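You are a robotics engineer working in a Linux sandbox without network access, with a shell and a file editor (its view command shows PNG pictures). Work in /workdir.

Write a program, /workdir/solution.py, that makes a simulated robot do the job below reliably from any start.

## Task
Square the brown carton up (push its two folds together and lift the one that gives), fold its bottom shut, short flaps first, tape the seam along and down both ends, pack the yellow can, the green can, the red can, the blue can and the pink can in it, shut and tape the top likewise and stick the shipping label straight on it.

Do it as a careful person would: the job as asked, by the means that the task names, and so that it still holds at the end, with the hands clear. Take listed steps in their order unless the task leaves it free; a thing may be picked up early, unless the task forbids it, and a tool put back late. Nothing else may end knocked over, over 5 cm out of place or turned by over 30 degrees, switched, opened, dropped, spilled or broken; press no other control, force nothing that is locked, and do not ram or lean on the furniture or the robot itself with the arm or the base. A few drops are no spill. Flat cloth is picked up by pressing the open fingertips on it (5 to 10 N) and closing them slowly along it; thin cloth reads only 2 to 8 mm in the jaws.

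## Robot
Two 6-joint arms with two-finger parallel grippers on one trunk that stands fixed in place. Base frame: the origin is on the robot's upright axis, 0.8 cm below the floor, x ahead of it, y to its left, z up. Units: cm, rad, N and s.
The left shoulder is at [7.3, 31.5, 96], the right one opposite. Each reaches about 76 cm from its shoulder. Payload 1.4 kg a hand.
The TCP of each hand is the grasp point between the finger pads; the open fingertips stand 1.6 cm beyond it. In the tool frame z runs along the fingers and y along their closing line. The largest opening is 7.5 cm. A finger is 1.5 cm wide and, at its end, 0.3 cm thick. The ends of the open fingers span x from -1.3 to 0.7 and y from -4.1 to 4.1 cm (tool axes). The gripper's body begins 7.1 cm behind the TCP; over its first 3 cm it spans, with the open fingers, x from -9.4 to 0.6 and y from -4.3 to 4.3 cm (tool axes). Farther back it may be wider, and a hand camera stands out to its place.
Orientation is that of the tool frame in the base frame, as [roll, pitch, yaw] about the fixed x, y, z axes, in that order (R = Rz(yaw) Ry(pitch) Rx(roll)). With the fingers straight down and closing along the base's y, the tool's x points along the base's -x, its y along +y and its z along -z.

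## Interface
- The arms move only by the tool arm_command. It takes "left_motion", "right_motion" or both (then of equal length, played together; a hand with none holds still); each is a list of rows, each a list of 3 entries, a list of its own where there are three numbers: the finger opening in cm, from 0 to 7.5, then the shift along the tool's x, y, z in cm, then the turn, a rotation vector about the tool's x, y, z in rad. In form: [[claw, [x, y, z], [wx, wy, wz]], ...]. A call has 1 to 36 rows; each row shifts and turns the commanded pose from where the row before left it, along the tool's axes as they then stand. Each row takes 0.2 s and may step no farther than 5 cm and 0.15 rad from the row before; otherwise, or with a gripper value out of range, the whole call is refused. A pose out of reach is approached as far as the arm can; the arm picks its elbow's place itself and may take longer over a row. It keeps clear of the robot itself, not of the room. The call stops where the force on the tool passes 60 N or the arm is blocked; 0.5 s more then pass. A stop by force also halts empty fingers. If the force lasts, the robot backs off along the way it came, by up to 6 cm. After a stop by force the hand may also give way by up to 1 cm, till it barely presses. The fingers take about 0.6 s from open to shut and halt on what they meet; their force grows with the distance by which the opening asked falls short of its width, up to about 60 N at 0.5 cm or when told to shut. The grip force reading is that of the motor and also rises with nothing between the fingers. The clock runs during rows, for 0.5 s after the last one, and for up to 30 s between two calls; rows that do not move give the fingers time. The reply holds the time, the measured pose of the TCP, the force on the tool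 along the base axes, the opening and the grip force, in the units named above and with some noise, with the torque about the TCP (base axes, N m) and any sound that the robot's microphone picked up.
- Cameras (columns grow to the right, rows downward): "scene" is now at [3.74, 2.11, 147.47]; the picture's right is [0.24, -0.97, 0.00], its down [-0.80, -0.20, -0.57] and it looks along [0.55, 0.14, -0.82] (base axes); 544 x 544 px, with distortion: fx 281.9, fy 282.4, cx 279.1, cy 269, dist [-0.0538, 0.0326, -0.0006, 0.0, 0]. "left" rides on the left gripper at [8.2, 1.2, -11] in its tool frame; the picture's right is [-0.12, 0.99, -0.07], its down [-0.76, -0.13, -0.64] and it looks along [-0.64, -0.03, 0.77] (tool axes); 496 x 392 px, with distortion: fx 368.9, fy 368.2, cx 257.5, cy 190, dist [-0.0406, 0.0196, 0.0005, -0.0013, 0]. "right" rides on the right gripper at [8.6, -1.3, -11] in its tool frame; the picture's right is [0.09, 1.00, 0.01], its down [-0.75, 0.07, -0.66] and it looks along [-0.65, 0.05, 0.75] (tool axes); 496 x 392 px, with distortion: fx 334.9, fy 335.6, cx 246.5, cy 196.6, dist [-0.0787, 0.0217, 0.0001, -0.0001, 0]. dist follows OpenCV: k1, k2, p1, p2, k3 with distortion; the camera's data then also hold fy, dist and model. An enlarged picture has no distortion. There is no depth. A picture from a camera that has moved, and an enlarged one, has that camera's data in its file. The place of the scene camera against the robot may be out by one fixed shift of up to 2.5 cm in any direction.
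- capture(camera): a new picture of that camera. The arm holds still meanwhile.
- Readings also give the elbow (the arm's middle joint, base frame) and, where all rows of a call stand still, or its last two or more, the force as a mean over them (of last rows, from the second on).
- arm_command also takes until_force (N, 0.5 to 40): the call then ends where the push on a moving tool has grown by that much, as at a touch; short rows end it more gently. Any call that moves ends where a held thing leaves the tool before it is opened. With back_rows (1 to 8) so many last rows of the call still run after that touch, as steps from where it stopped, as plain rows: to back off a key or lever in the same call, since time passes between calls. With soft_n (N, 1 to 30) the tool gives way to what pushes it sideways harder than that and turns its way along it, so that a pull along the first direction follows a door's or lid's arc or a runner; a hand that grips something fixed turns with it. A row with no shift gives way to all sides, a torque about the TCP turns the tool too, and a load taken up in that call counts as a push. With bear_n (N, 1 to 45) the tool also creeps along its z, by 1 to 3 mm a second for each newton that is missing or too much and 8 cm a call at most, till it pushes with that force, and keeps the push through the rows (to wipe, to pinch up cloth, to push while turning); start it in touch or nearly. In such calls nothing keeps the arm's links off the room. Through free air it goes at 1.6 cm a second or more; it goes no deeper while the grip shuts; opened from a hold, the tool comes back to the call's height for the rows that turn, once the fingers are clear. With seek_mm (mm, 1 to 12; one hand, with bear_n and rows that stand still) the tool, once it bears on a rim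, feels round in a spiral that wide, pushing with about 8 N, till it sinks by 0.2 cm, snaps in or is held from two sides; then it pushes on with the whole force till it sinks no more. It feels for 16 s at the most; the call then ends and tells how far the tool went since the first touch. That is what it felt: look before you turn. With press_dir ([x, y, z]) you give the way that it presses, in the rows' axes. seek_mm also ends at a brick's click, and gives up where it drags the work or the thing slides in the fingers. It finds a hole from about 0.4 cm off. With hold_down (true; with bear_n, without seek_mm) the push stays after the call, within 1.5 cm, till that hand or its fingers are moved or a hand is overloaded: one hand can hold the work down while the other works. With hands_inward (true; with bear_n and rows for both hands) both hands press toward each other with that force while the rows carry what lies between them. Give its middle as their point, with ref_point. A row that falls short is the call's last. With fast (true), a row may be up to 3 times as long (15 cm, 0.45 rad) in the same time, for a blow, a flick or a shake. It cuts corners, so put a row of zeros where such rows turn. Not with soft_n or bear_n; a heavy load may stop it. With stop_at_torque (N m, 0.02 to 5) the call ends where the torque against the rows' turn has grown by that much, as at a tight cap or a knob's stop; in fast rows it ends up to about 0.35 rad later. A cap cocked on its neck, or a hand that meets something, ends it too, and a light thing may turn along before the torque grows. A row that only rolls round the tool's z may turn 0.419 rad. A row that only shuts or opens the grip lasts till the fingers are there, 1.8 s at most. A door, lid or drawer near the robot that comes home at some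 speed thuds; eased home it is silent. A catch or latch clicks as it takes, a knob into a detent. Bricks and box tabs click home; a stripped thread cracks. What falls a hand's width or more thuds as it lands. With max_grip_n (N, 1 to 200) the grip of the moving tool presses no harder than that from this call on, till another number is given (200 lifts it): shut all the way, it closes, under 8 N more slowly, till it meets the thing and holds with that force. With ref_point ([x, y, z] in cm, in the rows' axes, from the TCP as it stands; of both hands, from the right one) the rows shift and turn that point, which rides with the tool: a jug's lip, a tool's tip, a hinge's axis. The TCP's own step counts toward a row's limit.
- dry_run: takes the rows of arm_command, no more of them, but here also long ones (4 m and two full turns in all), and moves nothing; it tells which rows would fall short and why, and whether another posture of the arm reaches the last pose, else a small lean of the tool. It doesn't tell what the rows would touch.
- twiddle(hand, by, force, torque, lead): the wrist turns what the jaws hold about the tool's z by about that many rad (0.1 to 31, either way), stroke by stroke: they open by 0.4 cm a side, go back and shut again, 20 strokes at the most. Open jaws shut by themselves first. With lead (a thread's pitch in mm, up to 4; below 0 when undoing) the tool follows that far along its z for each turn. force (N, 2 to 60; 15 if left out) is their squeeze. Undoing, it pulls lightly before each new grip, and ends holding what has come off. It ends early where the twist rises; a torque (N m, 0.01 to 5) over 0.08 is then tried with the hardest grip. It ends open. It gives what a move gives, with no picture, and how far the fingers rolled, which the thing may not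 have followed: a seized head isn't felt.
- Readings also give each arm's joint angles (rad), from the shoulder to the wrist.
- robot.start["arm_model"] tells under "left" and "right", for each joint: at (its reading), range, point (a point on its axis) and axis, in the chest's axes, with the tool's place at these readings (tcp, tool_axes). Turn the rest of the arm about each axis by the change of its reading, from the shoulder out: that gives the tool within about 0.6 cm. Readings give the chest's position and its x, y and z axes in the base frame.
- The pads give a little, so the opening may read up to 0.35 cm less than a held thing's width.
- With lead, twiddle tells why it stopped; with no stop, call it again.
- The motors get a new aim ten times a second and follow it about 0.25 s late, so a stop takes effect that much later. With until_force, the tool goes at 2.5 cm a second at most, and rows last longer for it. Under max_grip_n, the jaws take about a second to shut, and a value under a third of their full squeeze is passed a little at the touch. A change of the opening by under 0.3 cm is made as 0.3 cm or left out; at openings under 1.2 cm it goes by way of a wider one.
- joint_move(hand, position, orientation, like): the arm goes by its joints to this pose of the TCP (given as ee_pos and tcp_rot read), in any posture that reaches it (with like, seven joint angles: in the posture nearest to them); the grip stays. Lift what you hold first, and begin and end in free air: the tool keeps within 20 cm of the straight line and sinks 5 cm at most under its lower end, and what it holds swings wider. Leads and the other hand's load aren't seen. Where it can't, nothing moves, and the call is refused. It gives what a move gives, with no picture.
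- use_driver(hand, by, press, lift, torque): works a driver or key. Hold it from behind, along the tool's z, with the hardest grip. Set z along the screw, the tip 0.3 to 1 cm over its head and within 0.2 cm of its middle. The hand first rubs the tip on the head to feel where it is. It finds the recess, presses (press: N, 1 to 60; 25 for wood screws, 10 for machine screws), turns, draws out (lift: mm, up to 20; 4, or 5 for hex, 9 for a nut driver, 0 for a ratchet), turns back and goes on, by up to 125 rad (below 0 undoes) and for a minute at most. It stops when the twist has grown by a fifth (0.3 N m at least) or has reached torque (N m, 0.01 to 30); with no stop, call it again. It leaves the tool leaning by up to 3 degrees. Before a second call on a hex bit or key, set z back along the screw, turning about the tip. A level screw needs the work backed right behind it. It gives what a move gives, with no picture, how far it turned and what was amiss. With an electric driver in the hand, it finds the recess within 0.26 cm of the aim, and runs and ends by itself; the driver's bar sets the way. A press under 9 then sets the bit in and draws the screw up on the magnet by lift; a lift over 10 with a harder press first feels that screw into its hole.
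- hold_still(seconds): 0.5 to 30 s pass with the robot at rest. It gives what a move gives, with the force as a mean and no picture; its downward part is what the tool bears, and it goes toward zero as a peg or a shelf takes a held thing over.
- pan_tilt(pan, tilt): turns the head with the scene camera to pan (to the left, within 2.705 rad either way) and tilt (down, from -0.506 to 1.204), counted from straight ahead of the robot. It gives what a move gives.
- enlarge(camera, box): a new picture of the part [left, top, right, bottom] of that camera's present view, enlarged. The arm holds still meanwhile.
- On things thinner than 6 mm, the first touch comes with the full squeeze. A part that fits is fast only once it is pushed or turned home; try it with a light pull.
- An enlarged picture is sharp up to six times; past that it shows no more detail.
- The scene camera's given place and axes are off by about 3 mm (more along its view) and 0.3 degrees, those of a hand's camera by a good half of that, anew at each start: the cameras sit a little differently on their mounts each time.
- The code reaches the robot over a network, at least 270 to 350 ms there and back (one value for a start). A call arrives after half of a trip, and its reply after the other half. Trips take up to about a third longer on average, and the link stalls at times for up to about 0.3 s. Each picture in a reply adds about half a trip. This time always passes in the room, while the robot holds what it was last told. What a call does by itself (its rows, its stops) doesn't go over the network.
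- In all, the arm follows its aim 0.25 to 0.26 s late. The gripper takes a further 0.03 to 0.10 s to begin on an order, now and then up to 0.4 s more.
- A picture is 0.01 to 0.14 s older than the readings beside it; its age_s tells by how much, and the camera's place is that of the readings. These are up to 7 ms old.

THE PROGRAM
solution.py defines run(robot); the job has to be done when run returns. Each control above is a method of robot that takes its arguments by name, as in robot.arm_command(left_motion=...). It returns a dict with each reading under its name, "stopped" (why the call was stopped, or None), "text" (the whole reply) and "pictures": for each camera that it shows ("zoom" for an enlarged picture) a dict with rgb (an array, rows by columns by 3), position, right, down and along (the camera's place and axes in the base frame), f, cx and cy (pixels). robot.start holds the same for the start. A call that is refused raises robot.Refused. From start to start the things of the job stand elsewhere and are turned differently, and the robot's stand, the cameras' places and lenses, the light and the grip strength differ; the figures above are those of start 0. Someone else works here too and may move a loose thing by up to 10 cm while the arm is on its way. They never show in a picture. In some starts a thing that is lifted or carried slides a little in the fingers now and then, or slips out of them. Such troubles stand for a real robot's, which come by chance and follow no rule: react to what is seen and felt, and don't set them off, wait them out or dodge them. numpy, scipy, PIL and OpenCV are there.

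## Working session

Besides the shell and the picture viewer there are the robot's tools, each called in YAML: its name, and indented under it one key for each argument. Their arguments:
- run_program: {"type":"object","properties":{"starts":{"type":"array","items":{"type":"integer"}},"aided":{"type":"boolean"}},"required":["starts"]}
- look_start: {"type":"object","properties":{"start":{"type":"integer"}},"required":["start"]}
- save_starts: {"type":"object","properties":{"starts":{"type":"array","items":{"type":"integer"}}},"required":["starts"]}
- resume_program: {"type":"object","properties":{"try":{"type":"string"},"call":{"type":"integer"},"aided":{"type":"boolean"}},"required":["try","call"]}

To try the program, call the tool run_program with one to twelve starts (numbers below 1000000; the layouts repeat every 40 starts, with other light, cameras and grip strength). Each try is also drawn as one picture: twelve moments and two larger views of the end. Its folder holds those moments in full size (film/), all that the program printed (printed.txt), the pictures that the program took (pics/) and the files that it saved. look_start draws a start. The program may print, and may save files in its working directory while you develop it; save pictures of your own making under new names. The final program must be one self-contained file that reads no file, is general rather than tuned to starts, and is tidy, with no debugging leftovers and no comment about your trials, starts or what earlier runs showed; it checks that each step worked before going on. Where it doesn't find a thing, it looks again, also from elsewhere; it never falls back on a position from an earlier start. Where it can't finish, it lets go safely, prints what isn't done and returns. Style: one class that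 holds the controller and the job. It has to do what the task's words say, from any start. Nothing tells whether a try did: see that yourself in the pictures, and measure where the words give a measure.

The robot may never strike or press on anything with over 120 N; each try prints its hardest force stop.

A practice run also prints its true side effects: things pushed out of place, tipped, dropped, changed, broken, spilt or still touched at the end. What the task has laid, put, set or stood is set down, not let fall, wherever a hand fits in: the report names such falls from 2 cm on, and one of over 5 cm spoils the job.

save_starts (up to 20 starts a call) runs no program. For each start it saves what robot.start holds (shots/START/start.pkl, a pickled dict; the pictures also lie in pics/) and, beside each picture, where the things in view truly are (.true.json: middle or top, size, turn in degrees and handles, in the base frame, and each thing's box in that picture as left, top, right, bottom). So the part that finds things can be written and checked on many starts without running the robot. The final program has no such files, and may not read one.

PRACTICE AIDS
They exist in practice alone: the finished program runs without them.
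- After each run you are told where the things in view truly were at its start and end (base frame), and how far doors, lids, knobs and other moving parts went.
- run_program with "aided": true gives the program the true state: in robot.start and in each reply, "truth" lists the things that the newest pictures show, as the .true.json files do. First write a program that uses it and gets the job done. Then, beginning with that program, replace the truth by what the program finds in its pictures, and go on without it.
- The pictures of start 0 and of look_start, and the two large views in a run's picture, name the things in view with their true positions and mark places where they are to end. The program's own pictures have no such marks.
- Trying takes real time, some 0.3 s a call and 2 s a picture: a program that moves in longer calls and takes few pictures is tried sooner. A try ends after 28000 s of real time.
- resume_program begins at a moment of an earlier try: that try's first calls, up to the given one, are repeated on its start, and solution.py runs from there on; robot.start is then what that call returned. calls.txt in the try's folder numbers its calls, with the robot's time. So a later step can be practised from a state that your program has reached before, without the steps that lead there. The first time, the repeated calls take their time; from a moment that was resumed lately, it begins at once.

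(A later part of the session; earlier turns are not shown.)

run_program:
  starts: [5]
  aided: true

```text
start 5: the program ran to its end; ended at 4 s after 8 calls; force stops 0; side effects: none; picture: runs/002_start5/film.png
truly, at the start (base frame, cm): brown carton middle [37.8, 4.3, 73.3], turned -36.0 degrees; yellow can middle [59.3, 34.1, 77.7], turned -52.0 degrees; brown carton inside top [34.9, 0.3, 81.0], turned -36.0 degrees; green can middle [55.3, 25.5, 77.7], turned 121.0 degrees; red can middle [58.0, 10.5, 77.7], turned 145.0 degrees; blue can middle [32.6, 46.6, 77.7], turned -113.0 degrees; pink can middle [41.3, 21.9, 77.7], turned -26.0 degrees; shipping label middle [50.1, -35.6, 80.6], turned -124.0 degrees; red tape gun middle [31.1, -38.6, 76.0], turned -80.0 degrees; brown carton left top flap middle [40.7, 13.4, 73.9], turned to 0.0 degrees (shut 90.0, open 0.0); label feeder middle [52.2, -37.0, 76.9], turned -124.0 degrees; brown carton front top flap middle [43.4, 11.9, 73.3], turned to 0.0 degrees (shut 90.0, open 0.0); brown carton left wall middle [35.4, 6.1, 73.9], turned to 2.0 degrees (shut 90.0, open 0.0); brown carton left bottom flap middle [30.1, -1.1, 73.9], turned to 0.0 degrees (shut 90.0, open 0.0); brown carton front bottom flap middle [32.3, -3.2, 73.3], turned to 0.0 degrees (shut 90.0, open 0.0); brown carton back bottom flap middle [44.4, -12.1, 74.2], turned to 0.0 degrees (shut 90.0, open 0.0)
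truly, at the end (base frame, cm): brown carton middle [37.8, 4.3, 73.3], turned -36.0 degrees; yellow can middle [59.3, 34.1, 77.7], turned -52.0 degrees; brown carton inside top [34.9, 0.3, 81.0], turned -36.0 degrees; green can middle [55.3, 25.5, 77.7], turned 121.0 degrees; red can middle [58.0, 10.5, 77.7], turned 145.0 degrees; blue can middle [32.6, 46.6, 77.7], turned -113.0 degrees; pink can middle [41.3, 21.9, 77.7], turned -26.0 degrees; shipping label middle [50.1, -35.6, 80.6], turned -124.0 degrees; red tape gun middle [31.1, -38.6, 76.0], turned -80.0 degrees; brown carton left top flap middle [40.7, 13.4, 73.9], turned to 0.0 degrees (shut 90.0, open 0.0); label feeder middle [52.2, -37.0, 76.9], turned -124.0 degrees; brown carton front top flap middle [43.4, 11.9, 73.3], turned to 0.0 degrees (shut 90.0, open 0.0); brown carton left wall middle [35.4, 6.1, 73.9], turned to 2.0 degrees (shut 90.0, open 0.0); brown carton left bottom flap middle [30.1, -1.1, 73.9], turned to 0.0 degrees (shut 90.0, open 0.0); brown carton front bottom flap middle [32.3, -3.2, 73.3], turned to 0.0 degrees (shut 90.0, open 0.0); brown carton back bottom flap middle [44.4, -12.1, 74.2], turned to 0.0 degrees (shut 90.0, open 0.0)
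truly, parts that move: brown carton left top flap turns from 90 (shut) to 0 (open) degrees: 0 at the start, 0 to 0 on the way, 0 at the end; brown carton front top flap turns from 90 (shut) to 0 (open) degrees: 0 at the start, 0 to 0 on the way, 0 at the end; brown carton left wall turns from 90 (shut) to 0 (open) degrees: 2 at the start, 2 to 2 on the way, 2 at the end; brown carton left bottom flap turns from 90 (shut) to 0 (open) degrees: 0 at the start, 0 to 0 on the way, 0 at the end; brown carton front bottom flap turns from 90 (shut) to 0 (open) degrees: 0 at the start, 0 to 0 on the way, 0 at the end; brown carton back bottom flap turns from 90 (shut) to 0 (open) degrees: 0 at the start, 0 to 0 on the way, 0 at the end
 -36.0, 'tilt': 0, 'foot_top_z': [73.1, 73.5]}
{'name': 'yellow can', 'centre': [59.3, 34.1, 77.7], 'size': [5.0, 5.0, 9.2], 'yaw': -52.0, 'tilt': 0, 'foot_top_z': [73.1, 82.3]}
{'name': 'brown carton inside', 'top': [34.9, 0.3, 81.0], 'size': [19.8, 13.8], 'yaw': -36.0}
{'name': 'green can', 'centre': [55.3, 25.5, 77.7], 'size': [5.0, 5.0, 9.2], 'yaw': 121.0, 'tilt': 0, 'foot_top_z': [73.1, 82.3]}
{'name': 'red can', 'centre': [58.0, 10.5, 77.7], 'size': [5.0, 5.0, 9.2], 'yaw': 145.0, 'tilt': 0, 'foot_top_z': [73.1, 82.3]}
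{'name': 'blue can', 'centre': [32.6, 46.6, 77.7], 'size': [5.0, 5.0, 9.2], 'yaw': -113.0, 'tilt': 0, 'foot_top_z': [73.1, 82.3]}
{'name': 'pink can', 'centre': [41.3, 21.9, 77.7], 'size': [5.0, 5.0, 9.2], 'yaw': -26.0, 'tilt': 0, 'foot_top_z': [73.1, 82.3]}
{'name': 'shipping label', 'centre': [50.1, -35.6, 80.6], 'size': [7.6, 11.4, 0.0], 'yaw': -124.0, 'tilt': 0, 'foot_top_z': [80.6, 80.7]}
{'name': 'red tape gun', 'centre': [31.1, -38.6, 76.0], 'size': [30.7, 12.5, 5.8], 'yaw': -80.0, 'tilt': 0, 'foot_top_z': [73.1, 78.9], 'handles': [[27.9, -29.7, 76.0]]}
{'name': 'brown carton left top flap', 'centre': [40.7, 13.4, 73.9], 'handles': [[42.5, 15.8, 73.9]], 'moves': 'turns', 'axis': [-0.81, 0.59, -0.03], 'pivot': [38.5, 10.3, 73.9], 'now': 0.0, 'shut_open': [90.0, 0.0]}
{'name': 'label feeder', 'centre': [52.2, -37.0, 76.9], 'size': [12.0, 11.8, 7.5], 'yaw': -124.0, 'tilt': 0, 'foot_top_z': [73.1, 80.6]}
{'name': 'brown carton front top flap', 'centre': [43.4, 11.9, 73.3], 'handles': [[45.1, 14.3, 73.3]], 'moves': 'turns', 'axis': [0.81, -0.59, 0.0], 'pivot': [41.1, 8.8, 73.3], 'now': 0.0, 'shut_open': [90.0, 0.0]}
{'name': 'brown carton left wall', 'centre': [35.4, 6.1, 73.9], 'moves': 'turns', 'axis': [-0.59, -0.81, 0.0], 'pivot': [41.5, 1.7, 74.0], 'now': 2.0, 'shut_open': [90.0, 0.0]}
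{'name': 'brown carton left bottom flap', 'centre': [30.1, -1.1, 73.9], 'handles': [[30.3, -5.0, 74.0]], 'moves': 'turns', 'axis': [0.81, -0.59, 0.03], 'pivot': [32.3, 1.9, 73.9], 'now': 0.0, 'shut_open': [90.0, 0.0]}
{'name': 'brown carton front bottom flap', 'centre': [32.3, -3.2, 73.3], 'handles': [[27.8, -3.6, 73.3]], 'moves': 'turns', 'axis': [-0.81, 0.59, 0.0], 'pivot': [34.5, -0.2, 73.3], 'now': 0.0, 'shut_open': [90.0, 0.0]}
{'name': 'brown carton back bottom flap', 'centre': [44.4, -12.1, 74.2], 'handles': [[45.4, -16.5, 74.2]], 'moves': 'turns', 'axis': [0.81, -0.59, 0.0], 'pivot': [46.6, -9.0, 74.2], 'now': 0.0, 'shut_open': [90.0, 0.0]}
```

save_starts:
  starts: [20,21,22,23,24,25,26,27,28,29,30,31,32,33,34,35,36,37,38,39]

```text
shots/20: start.pkl, pics/000_scene.true.json, pics/000_right.true.json, pics/000_left.true.json
shots/21: start.pkl, pics/000_scene.true.json, pics/000_right.true.json, pics/000_left.true.json
shots/22: start.pkl, pics/000_scene.true.json, pics/000_right.true.json, pics/000_left.true.json
shots/23: start.pkl, pics/000_scene.true.json, pics/000_right.true.json, pics/000_left.true.json
shots/24: start.pkl, pics/000_scene.true.json, pics/000_right.true.json, pics/000_left.true.json
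shots/25: start.pkl, pics/000_scene.true.json, pics/000_right.true.json, pics/000_left.true.json
shots/26: start.pkl, pics/000_scene.true.json, pics/000_right.true.json, pics/000_left.true.json
shots/27: start.pkl, pics/000_scene.true.json, pics/000_right.true.json, pics/000_left.true.json
shots/28: start.pkl, pics/000_scene.true.json, pics/000_right.true.json, pics/000_left.true.json
shots/29: start.pkl, pics/000_scene.true.json, pics/000_right.true.json, pics/000_left.true.json
shots/30: start.pkl, pics/000_scene.true.json, pics/000_right.true.json, pics/000_left.true.json
shots/31: start.pkl, pics/000_scene.true.json, pics/000_right.true.json, pics/000_left.true.json
shots/32: start.pkl, pics/000_scene.true.json, pics/000_right.true.json, pics/000_left.true.json
shots/33: start.pkl, pics/000_scene.true.json, pics/000_right.true.json, pics/000_left.true.json
shots/34: start.pkl, pics/000_scene.true.json, pics/000_right.true.json, pics/000_left.true.json
shots/35: start.pkl, pics/000_scene.true.json, pics/000_right.true.json, pics/000_left.true.json
shots/36: start.pkl, pics/000_scene.true.json, pics/000_right.true.json, pics/000_left.true.json
shots/37: start.pkl, pics/000_scene.true.json, pics/000_right.true.json, pics/000_left.true.json
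shots/38: start.pkl, pics/000_scene.true.json, pics/000_right.true.json, pics/000_left.true.json
shots/39: start.pkl, pics/000_scene.true.json, pics/000_right.true.json, pics/000_left.true.json
```

```bash
cd /workdir; ls runs/002_start5 runs/002_start5/*/; head -c 5000 runs/002_start5/printed.txt; cat runs/002_start5/calls.txt
```

```text
runs/002_start5:
calls.txt
film
film.png
pics
printed.txt
solution.py

runs/002_start5/film/:
00_0s.png
01_0s.png
02_0s.png
03_4s.png
04_4s.png
05_4s.png
06_4s.png
07_4s.png
08_4s.png
09_4s.png
10_4s.png
11_4s.png

runs/002_start5/pics/:
000_left.json
000_left.png
000_right.json
000_right.png
000_scene.json
000_scene.png
001_zoom.json
001_zoom.png
002_zoom.json
002_zoom.png
003_zoom.json
003_zoom.png
004_zoom.json
004_zoom.png
005_zoom.json
005_zoom.png
008_scene.json
008_scene.png
['Refused', 'start']
{'position': array([  2.99,   0.87, 146.54]), 'right': array([ 0.1135, -0.9935,  0.    ]), 'down': array([-0.8758, -0.1001, -0.4722]), 'along': array([ 0.4692,  0.0536, -0.8815]), 'f': 912.5, 'cx': 274.2, 'cy': 661.8, 'age_s': 0.053} (544, 544, 3)
{'position': array([  2.99,   0.87, 146.54]), 'right': array([ 0.1135, -0.9935,  0.    ]), 'down': array([-0.8758, -0.1   , -0.4722]), 'along': array([ 0.4692,  0.0536, -0.8815]), 'f': 1013.9, 'cx': -324.9, 'cy': 82.1, 'age_s': 0.035} (544, 544, 3)
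{'position': array([  2.99,   0.87, 146.54]), 'right': array([ 0.1135, -0.9935,  0.    ]), 'down': array([-0.8758, -0.1   , -0.4722]), 'along': array([ 0.4692,  0.0536, -0.8815]), 'f': 1882.6, 'cx': -721.0, 'cy': 398.8, 'age_s': 0.037} (544, 544, 3)
{'position': array([  2.99,   0.87, 146.54]), 'right': array([ 0.1135, -0.9935,  0.    ]), 'down': array([-0.8758, -0.1   , -0.4722]), 'along': array([ 0.4692,  0.0536, -0.8815]), 'f': 925.3, 'cx': 217.1, 'cy': 247.2, 'age_s': 0.036} (544, 544, 3)
{'position': array([  2.99,   0.87, 146.54]), 'right': array([ 0.1135, -0.9935,  0.    ]), 'down': array([-0.8758, -0.1   , -0.4722]), 'along': array([ 0.4692,  0.0536, -0.8815]), 'f': 1171.0, 'cx': 493.7, 'cy': 422.9, 'age_s': 0.025} (544, 544, 3)
3.59 times; it has an f, cx and cy of its own
dict_keys(['stopped', 'text', '3.59 times; it has an f, cx and cy of its own', 'truth', 'pictures'])
t: 3.3
left_ee_pos: [29.01, 26.67, 98.64]
left_tcp_rot: [3.142, -0.004, 3.138]
left_ft_force: [0.0, 0.0, -0.9]
left_wrist_torque: [0.0, -0.02, 0.01]
left_opening: 7.5
left_gripper_force: 0.1
left_joint angles: [0.12, 0.017, 0.0, 1.782, 1.344, 1.571, 0.117]
left_elbow: [8.5, 29.71, 122.4]
right_ee_pos: [29.59, -40.33, 99.15]
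right_tcp_rot: [-3.131, -0.014, 3.135]
right_ft_force: [-0.1, 0.4, -1.8]
right_wrist_torque: [-0.01, -0.1, -0.04]
right_opening: 7.5
right_gripper_force: 0.0
right_joint angles: [-0.346, 0.108, 0.0, 1.667, 1.375, 1.585, -0.339]
right_elbow: [10.62, -31.68, 122.22]
right joints allow a turn about the tool's z of: [2.443, -1.745]
chest position: [0.0, 0.01, 96.0]
chest axes: [[1.0, 0.0, 0.0], [0.0, 1.0, 0.0], [0.0, 0.0, 1.0]]
head pan, tilt: [0.113, 1.079]
dict_keys(['stopped', 'text', 't', 'left_ee_pos', 'left_tcp_rot', 'left_ft_force', 'left_wrist_torque', 'left_opening', 'left_gripper_force', 'left_joint angles', 'left_elbow', 'right_ee_pos', 'right_tcp_rot', 'right_ft_force', 'right_wrist_torque', 'right_opening', 'right_gripper_force', 'right_joint angles', 'right_elbow', "right joints allow a turn about the tool's z of", 'chest position', 'chest axes', 'head pan, tilt', 'truth', 'pictures']) dict_keys([])
right hand would fall short: row 1 (row 1: joint 4 at its end (1 is at the shoulder); short by 68.5 cm and 0.0 rad; no clear posture reaches the last pose from here)
dict_keys(['stopped', 'text', 'right hand would fall short', 'truth', 'pictures'])
{'name': 'brown carton', 'centre': [37.8, 4.3, 73.3], 'size': [21.0, 11.1, 0.4], 'yaw': -36.0, 'tilt': 0, 'foot_top_z': [73.1, 73.5]}
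{'name': 'yellow can', 'centre': [59.3, 34.1, 77.7], 'size': [5.0, 5.0, 9.2], 'yaw': -52.0, 'tilt': 0, 'foot_top_z': [73.1, 82.3]}
{'name': 'brown carton inside', 'top': [34.9, 0.3, 81.0], 'size': [19.8, 13.8], 'yaw': -36.0}
{'name': 'green can', 'centre': [55.3, 25.5, 77.7], 'size': [5.0, 5.0, 9.2], 'yaw': 121.0, 'tilt': 0, 'foot_top_z': [73.1, 82.3]}
{'name': 'red can', 'centre': [58.0, 10.5, 77.7], 'size': [5.0, 5.0, 9.2], 'yaw': 145.0, 'tilt': 0, 'foot_top_z': [73.1, 82.3]}
{'name': 'blue can', 'centre': [32.6, 46.6, 77.7], 'size': [5.0, 5.0, 9.2], 'yaw': -113.0, 'tilt': 0, 'foot_top_z': [73.1, 82.3]}
{'name': 'pink can', 'centre': [41.3, 21.9, 77.7], 'size': [5.0, 5.0, 9.2], 'yaw': -26.0, 'tilt': 0, 'foot_top_z': [73.1, 82.3]}
{'name': 'shipping label', 'centre': [50.1, -35.6, 80.6], 'size': [7.6, 11.4, 0.0], 'yaw': -124.0, 'tilt': 0, 'foot_top_z': [80.6, 80.7]}
{'name': 'red tape gun', 'centre': [31.1, -38.6, 76.0], 'size': [30.7, 12.5, 5.8], 'yaw': -80.0, 'tilt': 0, 'foot_top_z': [73.1, 78.9], 'handles': [[27.9, -29.7, 76.0]]}
{'name': 'brown carton left top flap', 'centre': [40.7, 13.4, 73.9], 'handles': [[42.5, 15.8, 73.9]], 'moves': 'turns', 'axis': [-0.81, 0.59, -0.03], 'pivot': [38.5, 10.3, 73.9], 'now': 0.0, 'shut_open': [90.0, 0.0]}
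{'name': 'label feeder', 'centre': [52.2, -37.0, 76.9], 'size': [12.0, 11.8, 7.5], 'yaw': -124.0, 'tilt': 0, 'foot_top_z': [73.1, 80.6]}
{'name': 'brown carton front top flap', 'centre': [43.4, 11.9, 73.3], 'handles': [[45.1, 14.3, 73.3]], 'moves': 'turns', 'axis': [0.81, -0.59, 0.0], 'pivot': [41.1, 8.8, 73.3], 'now': 0.0, 'shut_open': [90.0, 0.0]}
{'name': 'brown carton left wall', 'centre': [35.4, 6.1, 73.9], 'moves': 'turns', 'axis': [-0.59, -0.81, 0.0], 'pivot': [41.5, 1.7, 74.0], 'now': 2.0, 'shut_open': [90.0, 0.0]}
{'name': 'brown carton left bottom flap', 'centre': [30.1, -1.1, 73.9], 'handles': [[30.3, -5.0, 74.0]], 'moves': 'turns', 'axis': [0.81, -0.59, 0.03], 'pivot':1 0.2 s enlarge
2 0.6 s enlarge
3 1.1 s enlarge
4 1.6 s enlarge
5 2.1 s enlarge
6 3.3 s arm_command
7 3.6 s dry_run
8 3.9 s capture
```

```bash
cd /workdir; mkdir -p tools; cat > tools/mont.py <<'E'
#!/usr/bin/env python3
# usage: mont.py out cols scale files...
import sys,cv2,numpy as np,os
out=sys.argv[1]; cols=int(sys.argv[2]); sc=float(sys.argv[3]); fs=sys.argv[4:]
ims=[cv2.imread(f) for f in fs]
ims=[cv2.resize(i,None,fx=sc,fy=sc,interpolation=cv2.INTER_AREA if sc<1 else cv2.INTER_CUBIC) for i in ims]
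h=max(i.shape[0] for i in ims); w=max(i.shape[1] for i in ims)
rows=(len(ims)+cols-1)//cols
M=np.zeros((rows*h,cols*w,3),np.uint8)
for k,(i,f) in enumerate(zip(ims,fs)):
    r,c=divmod(k,cols); M[r*h:r*h+i.shape[0],c*w:c*w+i.shape[1]]=i
    cv2.putText(M,os.path.basename(f)[:-4],(c*w+3,r*h+12),cv2.FONT_HERSHEY_SIMPLEX,0.4,(0,255,255),1)
cv2.imwrite(out,M)
E
chmod +x tools/mont.py; tools/mont.py /tmp/a.png 3 1 runs/002_start5/pics/00[1-5]_zoom.png runs/002_start5/film/00_0s.png; python3 -c "
import cv2;print(cv2.imread('/workdir/runs/002_start5/film/00_0s.png').shape,cv2.imread('/workdir/runs/002_start5/film.png').shape)"
```

```text
(400, 640, 3) (1000, 1280, 3)
```

View /tmp/a.png

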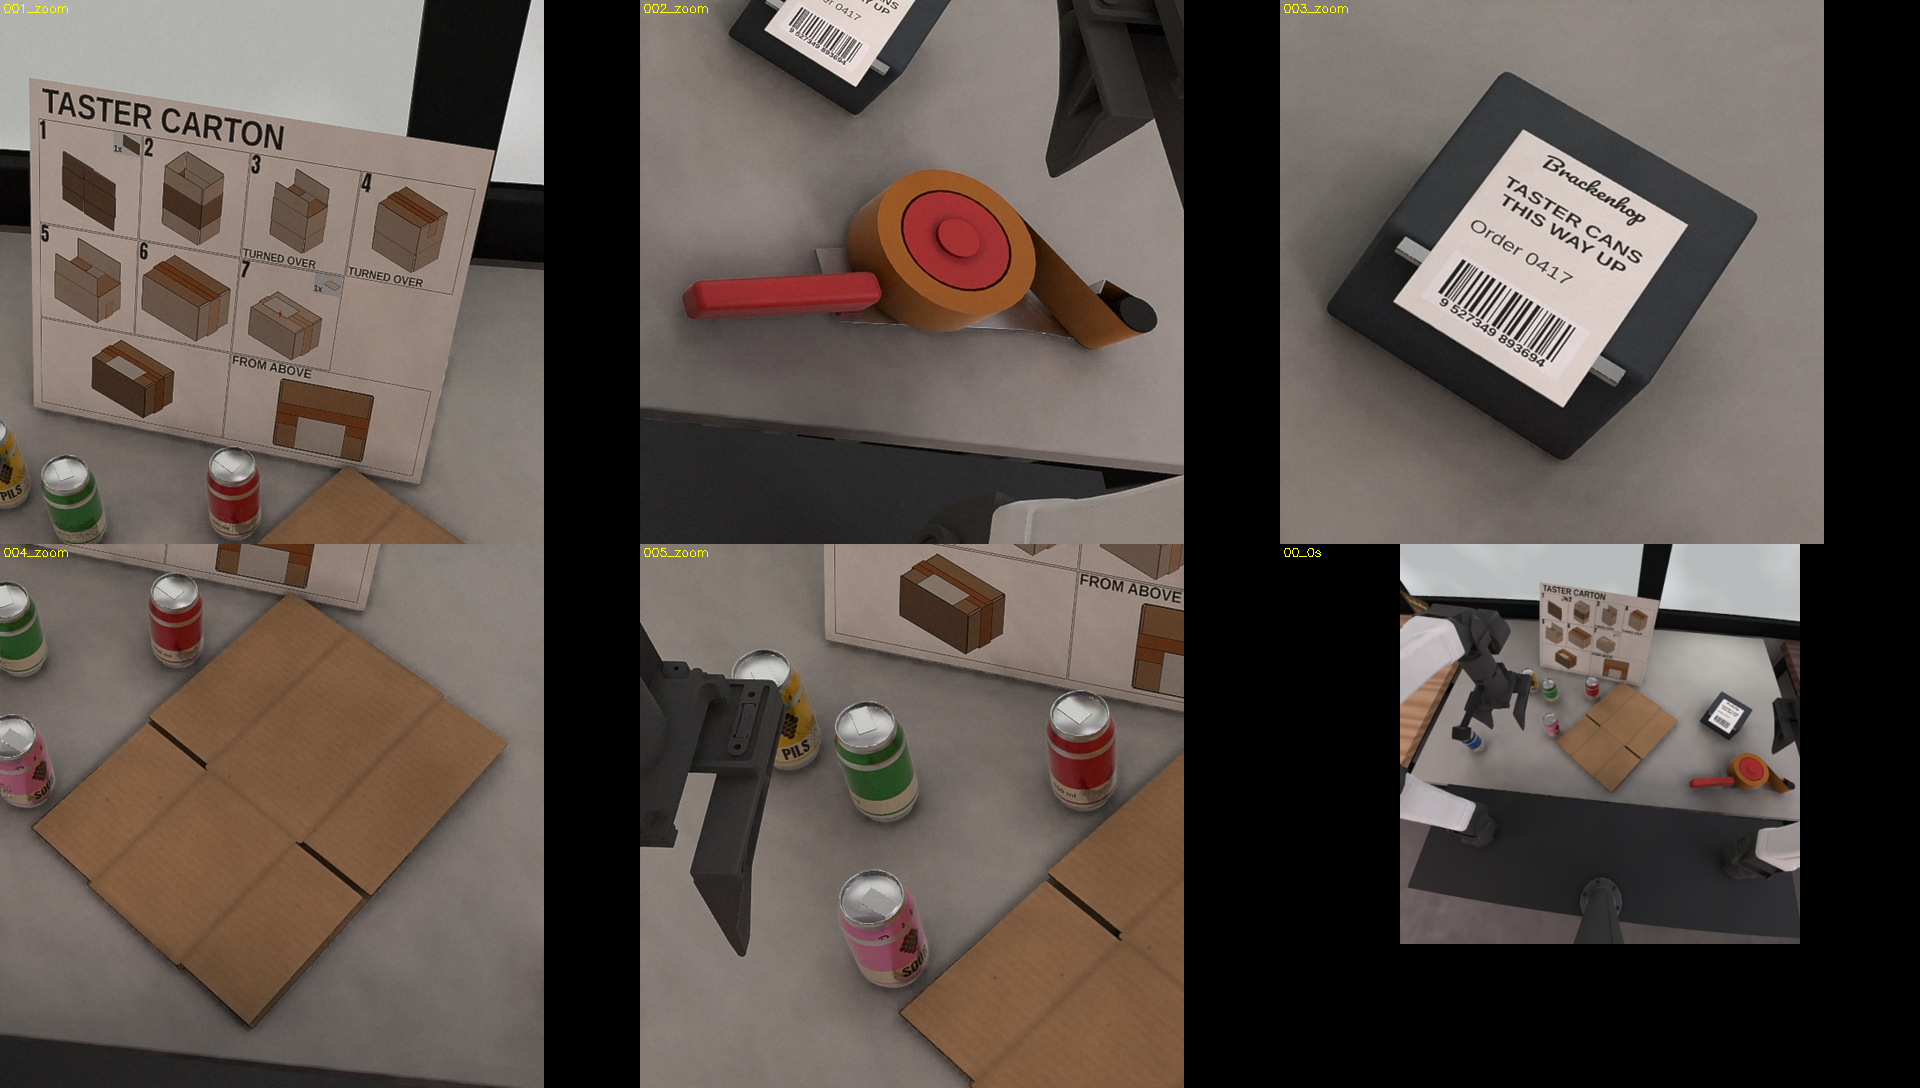

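```bash
cd /workdir; pip list 2>/dev/null | head -50; which gcc g++ cc; python3 --version; python3 -c "
import json,pickle,numpy as np
for i in range(40):
    T={}
    for c in ('scene','left','right'):
        for x in json.load(open(f'shots/{i}/pics/000_{c}.true.json'))['things']: T[x['name']]=x
    s=pickle.load(open(f'shots/{i}/start.pkl','rb'))
    ins=T['brown carton inside']; y=np.radians(ins['yaw']); ex=np.array([np.cos(y),np.sin(y)]); ey=np.array([-ex[1],ex[0]])
    c=np.array(ins['top'][:2])+4.95*ey+7.5*ex
    g=T.get('red tape gun'); l=T.get('shipping label'); lf=T.get('leaflet')
    print(i,'flat',c.round(0),ins['yaw'],ins['size'],'z',T['red can']['foot_top_z'][0],'can',T['red can']['size'][1:],'gun',g and (g['centre'][:2],g['yaw']),'lab',l and (l['centre'][:2],l['yaw']),'lf',lf and (lf['centre'][:2],lf['yaw']), [k for k in T if not any(w in k for w in ('can','carton','gun','label','leaflet'))])
"
```

```text
Python 3.13.15
0 flat [49.  3.] -113.0 [19.8, 13.8] z 74.8 can [5.7, 8.3] gun ([47.3, -33.6], -20.0) lab None lf None []
1 flat [38. -2.] -75.0 [19.8, 13.8] z 74.4 can [5.4, 8.9] gun None lab ([55.8, -27.5], -105.0) lf None []
2 flat [ 26. -25.] -131.0 [19.8, 13.8] z 73.6 can [5.3, 8.1] gun None lab ([10.2, -61.4], -131.0) lf ([54.5, -47.2], -131.0) []
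3 flat [39.  8.] -94.0 [19.8, 13.8] z 74.1 can [5.1, 9.0] gun ([46.1, -28.9], -121.0) lab ([64.4, -17.0], -91.0) lf None []
4 flat [47. -4.] -74.0 [19.8, 13.8] z 73.2 can [5.4, 8.5] gun None lab ([59.0, -32.7], -112.0) lf None []
5 flat [44. -0.] -36.0 [19.8, 13.8] z 73.1 can [5.0, 9.2] gun ([31.1, -38.6], -80.0) lab ([50.1, -35.6], -124.0) lf None []
6 flat [41. -4.] -91.0 [19.8, 13.8] z 74.3 can [5.7, 9.5] gun None lab ([57.9, -34.4], -82.0) lf None []
7 flat [50. 13.] -84.0 [19.8, 13.8] z 73.2 can [5.5, 9.3] gun ([48.3, -24.7], -114.0) lab None lf None []
8 flat [40.  2.] -89.0 [19.8, 13.8] z 74.8 can [5.5, 8.8] gun ([34.5, -33.8], -88.0) lab None lf None []
9 flat [44. -5.] -66.0 [19.8, 13.8] z 73.3 can [4.9, 9.0] gun None lab ([54.3, -33.4], -92.0) lf None []
10 flat [33. -1.] -106.0 [19.8, 13.8] z 74.5 can [5.6, 8.3] gun ([28.9, -35.2], -87.0) lab None lf None []
11 flat [33.  3.] -74.0 [19.8, 13.8] z 73.0 can [5.6, 8.2] gun None lab ([60.5, -36.2], -74.0) lf None []
12 flat [35.  1.] -97.0 [19.8, 13.8] z 73.8 can [5.5, 8.2] gun ([32.2, -35.5], -82.0) lab None lf None []
13 flat [40. 14.] -94.0 [19.8, 13.8] z 74.0 can [5.3, 8.4] gun ([51.1, -30.4], -101.0) lab ([65.9, -20.9], -66.0) lf None []
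14 flat [50. -0.] -85.0 [19.8, 13.8] z 74.8 can [5.7, 8.7] gun ([33.2, -34.5], -94.0) lab ([50.2, -36.9], -90.0) lf None []
15 flat [41. -8.] -80.0 [19.8, 13.8] z 74.6 can [5.7, 8.4] gun None lab ([67.0, -41.3], -83.0) lf None []
16 flat [51. 11.] -84.0 [19.8, 13.8] z 74.8 can [5.7, 8.5] gun ([49.7, -25.0], -112.0) lab ([66.8, -25.0], -84.0) lf None []
17 flat [44.  8.] -66.0 [19.8, 13.8] z 73.6 can [5.5, 9.4] gun ([42.2, -34.0], -89.0) lab ([65.8, -20.0], -125.0) lf None []
18 flat [42. -7.] -96.0 [19.8, 13.8] z 73.4 can [5.4, 8.5] gun ([33.6, -42.0], -100.0) lab ([49.8, -45.8], -96.0) lf None []
19 flat [45. -6.] -95.0 [19.8, 13.8] z 74.3 can [5.1, 8.8] gun ([24.7, -37.5], -88.0) lab ([45.3, -37.5], -120.0) lf None []
20 flat [44.  0.] -60.0 [19.8, 13.8] z 73.4 can [5.4, 8.3] gun ([38.0, -34.6], -88.0) lab ([52.2, -25.0], -68.0) lf None []
21 flat [45. -8.] -87.0 [19.8, 13.8] z 74.1 can [5.7, 8.4] gun None lab ([44.8, -52.7], -94.0) lf None []
22 flat [32.  4.] -99.0 [19.8, 13.8] z 73.1 can [5.3, 8.3] gun None lab ([48.3, -30.7], -96.0) lf None []
23 flat [49. -2.] -79.0 [19.8, 13.8] z 74.6 can [5.5, 8.2] gun None lab None lf None []
24 flat [42. -9.] -108.0 [19.8, 13.8] z 74.4 can [5.0, 8.9] gun None lab None lf None []
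25 flat [49. -2.] -68.0 [19.8, 13.8] z 73.3 can [5.6, 8.8] gun None lab ([57.3, -39.6], -110.0) lf None []
26 flat [44. -8.] -97.0 [19.8, 13.8] z 73.9 can [5.0, 8.8] gun None lab ([58.4, -33.6], -102.0) lf None []
27 flat [ 49. -14.] -67.0 [19.8, 13.8] z 74.0 can [5.7, 9.4] gun None lab ([57.8, -38.7], -127.0) lf None []
28 flat [ 48. -14.] -96.0 [19.8, 13.8] z 73.1 can [5.0, 9.0] gun ([39.5, -48.6], -92.0) lab ([55.8, -53.5], -96.0) lf None []
29 flat [42. -9.] -89.0 [19.8, 13.8] z 73.7 can [5.5, 8.3] gun None lab None lf None []
30 flat [47. -6.] -74.0 [19.8, 13.8] z 73.4 can [5.2, 9.4] gun ([38.2, -36.4], -76.0) lab ([59.9, -31.9], -102.0) lf None []
31 flat [47. -0.] -107.0 [19.8, 13.8] z 73.0 can [4.9, 9.2] gun None lab ([55.7, -29.6], -70.0) lf None []
32 flat [48. -4.] -87.0 [19.8, 13.8] z 73.9 can [5.4, 9.2] gun ([27.1, -35.8], -102.0) lab ([55.8, -42.4], -62.0) lf None []
33 flat [47.  4.] -111.0 [19.8, 13.8] z 73.5 can [5.7, 8.4] gun None lab ([56.8, -28.3], -70.0) lf None []
34 flat [48. -5.] -101.0 [19.8, 13.8] z 74.1 can [5.4, 9.4] gun ([31.6, -36.8], -67.0) lab ([58.0, -44.8], -76.0) lf None []
35 flat [43.  2.] -67.0 [19.8, 13.8] z 74.2 can [4.9, 8.6] gun None lab ([59.1, -46.2], -87.0) lf None []
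36 flat [39. -5.] -102.0 [19.8, 13.8] z 73.2 can [5.6, 8.2] gun ([37.3, -43.7], -80.0) lab ([51.8, -31.5], -103.0) lf None []which: no gcc in (/usr/local/sbin:/usr/local/bin:/usr/sbin:/usr/bin:/sbin:/bin)
which: no g++ in (/usr/local/sbin:/usr/local/bin:/usr/sbin:/usr/bin:/sbin:/bin)
which: no cc in (/usr/local/sbin:/usr/local/bin:/usr/sbin:/usr/bin:/sbin:/bin)
Traceback (most recent call last):
  File "<string>", line 11, in <module>
    print(i,'flat',c.round(0),ins['yaw'],ins['size'],'z',T['red can']['foot_top_z'][0],'can',T['red can']['size'][1:],'gun',g and (g['centre'][:2],g['yaw']),'lab',l and (l['centre'][:2],l['yaw']),'lf',lf and (lf['centre'][:2],lf['yaw']), [k for k in T if not any(w in k for w in ('can','carton','gun','label','leaflet'))])
                                                         ~^^^^^^^^^^^
KeyError: 'red can'
```

View /workdir/runs/002_start5/film.png

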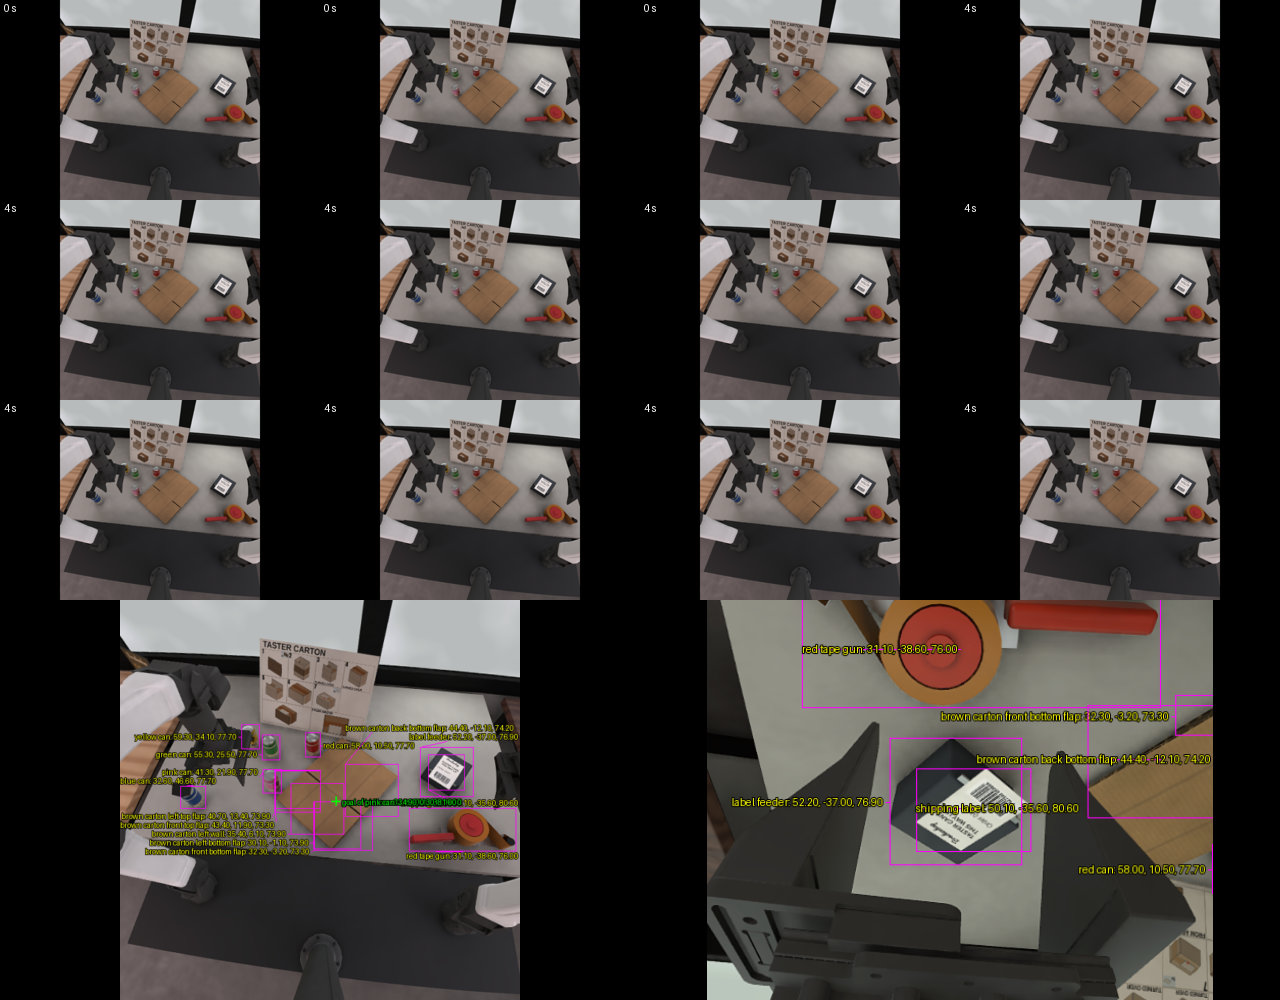

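```bash
cd /workdir; python3 -c "
import pkgutil
print([m.name for m in pkgutil.iter_modules() if 'site-packages' in str(m.module_finder)])"
cat > /tmp/k.py <<'E'
import pickle,numpy as np,json
from scipy.spatial.transform import Rotation as Ro
np.set_printoptions(precision=3,suppress=True)
for i in (0,3,5,9):
  s=pickle.load(open(f'shots/{i}/start.pkl','rb'))
  for h in('left','right'):
    m=s['arm_model'][h]; q=np.array([0,0,0,0,0,np.pi/2,0])
    P=np.array(m['point']+[m['tcp']],float); A=np.array(m['axis'],float); R=np.array(m['tool_axes']).T
    for j in range(7):
        if j==2: continue
        r=Ro.from_rotvec(A[j]/np.linalg.norm(A[j])*(q[j]-m['at'][j])).as_matrix()
        P[j+1:]=(P[j+1:]-P[j])@r.T+P[j]; A[j+1:]=A[j+1:]@r.T; R=r@R
    if i==0: print(h,np.c_[P[:7],A],R)
    print(P[7])
# camera offsets
def proj(c,p):
    d=np.array(p)-c['position']; x=d@c['right']/(d@c['along']); y=d@c['down']/(d@c['along'])
    k1,k2,p1,p2,k3=c['dist']; r2=x*x+y*y; g=1+k1*r2+k2*r2*r2
    return np.array([c['cx']+c['f']*(x*g+2*p1*x*y+p2*(r2+2*x*x)),c['cy']+c['fy']*(y*g+p1*(r2+2*y*y)+2*p2*x*y)]).T
for i in range(0,40,2):
  s=pickle.load(open(f'shots/{i}/start.pkl','rb')); c=s['pictures']['scene']
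  e=[]
  for x in json.load(open(f'shots/{i}/pics/000_scene.true.json'))['things']:
    if x['name'].endswith('can'):
        b=x['box']; e.append(np.array([(b[0]+b[2])/2,(b[1]+b[3])/2])-proj(c,x['centre']))
  print(i,np.median(e,0),c['position'],c['f'],c['rgb'].shape,s['pictures']['left']['f'],s['pictures']['right']['f'],s['pictures']['right']['rgb'].shape,c['model'])
E
python3 /tmp/k.py
```

```text
['OpenGL', 'PIL', 'absl', 'etils', 'fsspec', 'glfw', 'importlib_resources', 'mujoco', 'numpy', 'scipy', 'typing_extensions', 'zipp']
left [[ 6.    30.    -4.09   0.     0.    -1.   ]
 [ 7.996 29.996  0.    -0.     1.     0.   ]
 [ 7.996 29.996  0.     0.     0.     0.   ]
 [ 7.999 29.998 26.403 -0.     1.     0.   ]
 [ 1.998 29.997 50.904 -0.     1.     0.   ]
 [-1.951 29.996 58.304 -1.    -0.    -0.   ]
 [ 1.999 29.996 61.834  0.     0.    -1.   ]] [[ 1.  0. -0.]
 [-0.  1. -0.]
 [ 0.  0.  1.]]
[ 6.402 30.    74.935]
right [[  6.    -30.     -4.09    0.      0.      1.   ]
 [  8.001 -29.996   0.      0.      1.      0.   ]
 [  8.001 -29.996   0.      0.      0.      0.   ]
 [  8.    -29.996  26.396   0.      1.      0.   ]
 [  2.001 -29.993  50.897   0.      1.     -0.   ]
 [ -1.947 -29.999  58.296   1.     -0.     -0.   ]
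 [  2.003 -30.003  61.828   0.     -0.      1.   ]] [[ 1.  0.  0.]
 [-0.  1. -0.]
 [-0.  0.  1.]]
[  6.405 -30.001  74.925]
[ 6.382 29.996 74.927]
[  6.4   -29.999  74.929]
[ 6.399 29.998 74.943]
[  6.377 -30.001  74.923]
[ 6.4   30.003 74.925]
[  6.401 -29.997  74.931]
0 [-1.221  0.42 ] [  3.74   2.11 147.47] 281.9 (544, 544, 3) 368.9 334.9 (392, 496, 3) radial
2 [ 1.682 -1.877] [  1.1   -4.4  146.18] 231.4 (544, 544, 3) 330.3 386.6 (392, 496, 3) radial
4 [-3.797  0.254] [  2.59   1.42 146.3 ] 229.7 (544, 544, 3) 415.3 328.7 (392, 496, 3) radial
6 [ 2.212 -1.822] [  3.54   0.2  147.  ] 250.2 (544, 544, 3) 370.4 377.0 (392, 496, 3) radial
8 [-0.522  1.108] [  3.15   0.48 146.65] 269.2 (544, 544, 3) 361.4 406.3 (392, 496, 3) radial
10 [2.656 3.091] [  3.39   0.6  146.88] 277.4 (544, 544, 3) 367.3 375.8 (392, 496, 3) radial
12 [-0.383 -0.706] [  3.38   1.08 146.92] 231.4 (544, 544, 3) 330.6 327.4 (392, 496, 3) radial
14 [-0.137  3.89 ] [  3.97   1.3  147.55] 256.4 (544, 544, 3) 335.0 372.0 (392, 496, 3) radial
16 [-1.663  5.051] [  3.86   1.93 147.55] 308.0 (544, 544, 3) 389.8 369.8 (392, 496, 3) radial
18 [-1.754  1.163] [  3.95  -0.29 147.42] 231.3 (544, 544, 3) 363.4 387.1 (392, 496, 3) radial
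20 [0.428 2.512] [  4.35   2.44 148.25] 236.5 (544, 544, 3) 356.8 388.3 (392, 496, 3) radial
22 [ 0.744 -0.053] [  3.19   0.98 146.74] 280.1 (544, 544, 3) 328.3 379.1 (392, 496, 3) radial
24 [1.028 1.302] [  3.07  -0.13 146.58] 320.7 (544, 544, 3) 387.4 351.3 (392, 496, 3) radial
26 [-0.518 -1.178] [  3.84  -0.85 147.35] 264.0 (544, 544, 3) 352.7 409.0 (392, 496, 3) radial
28 [ 0.333 -0.905] [  3.93  -0.62 147.42] 256.1 (544, 544, 3) 390.0 378.5 (392, 496, 3) radial
30 [1.082 3.263] [  3.63   0.24 147.1 ] 282.6 (544, 544, 3) 396.3 327.7 (392, 496, 3) radial
32 [1.356 2.166] [  3.97   0.4  147.44] 286.2 (544, 544, 3) 373.4 341.0 (392, 496, 3) radial
34 [1.214 1.106] [  3.35  -0.29 146.83] 234.3 (544, 544, 3) 389.3 336.0 (392, 496, 3) radial
36 [-1.637  1.981] [  3.4   -0.01 146.87] 240.2 (544, 544, 3) 338.0 390.5 (392, 496, 3) radial
38 [0.765 1.059] [  3.66  -0.59 147.14] 317.7 (544, 544, 3) 326.6 364.6 (392, 496, 3) radial
```

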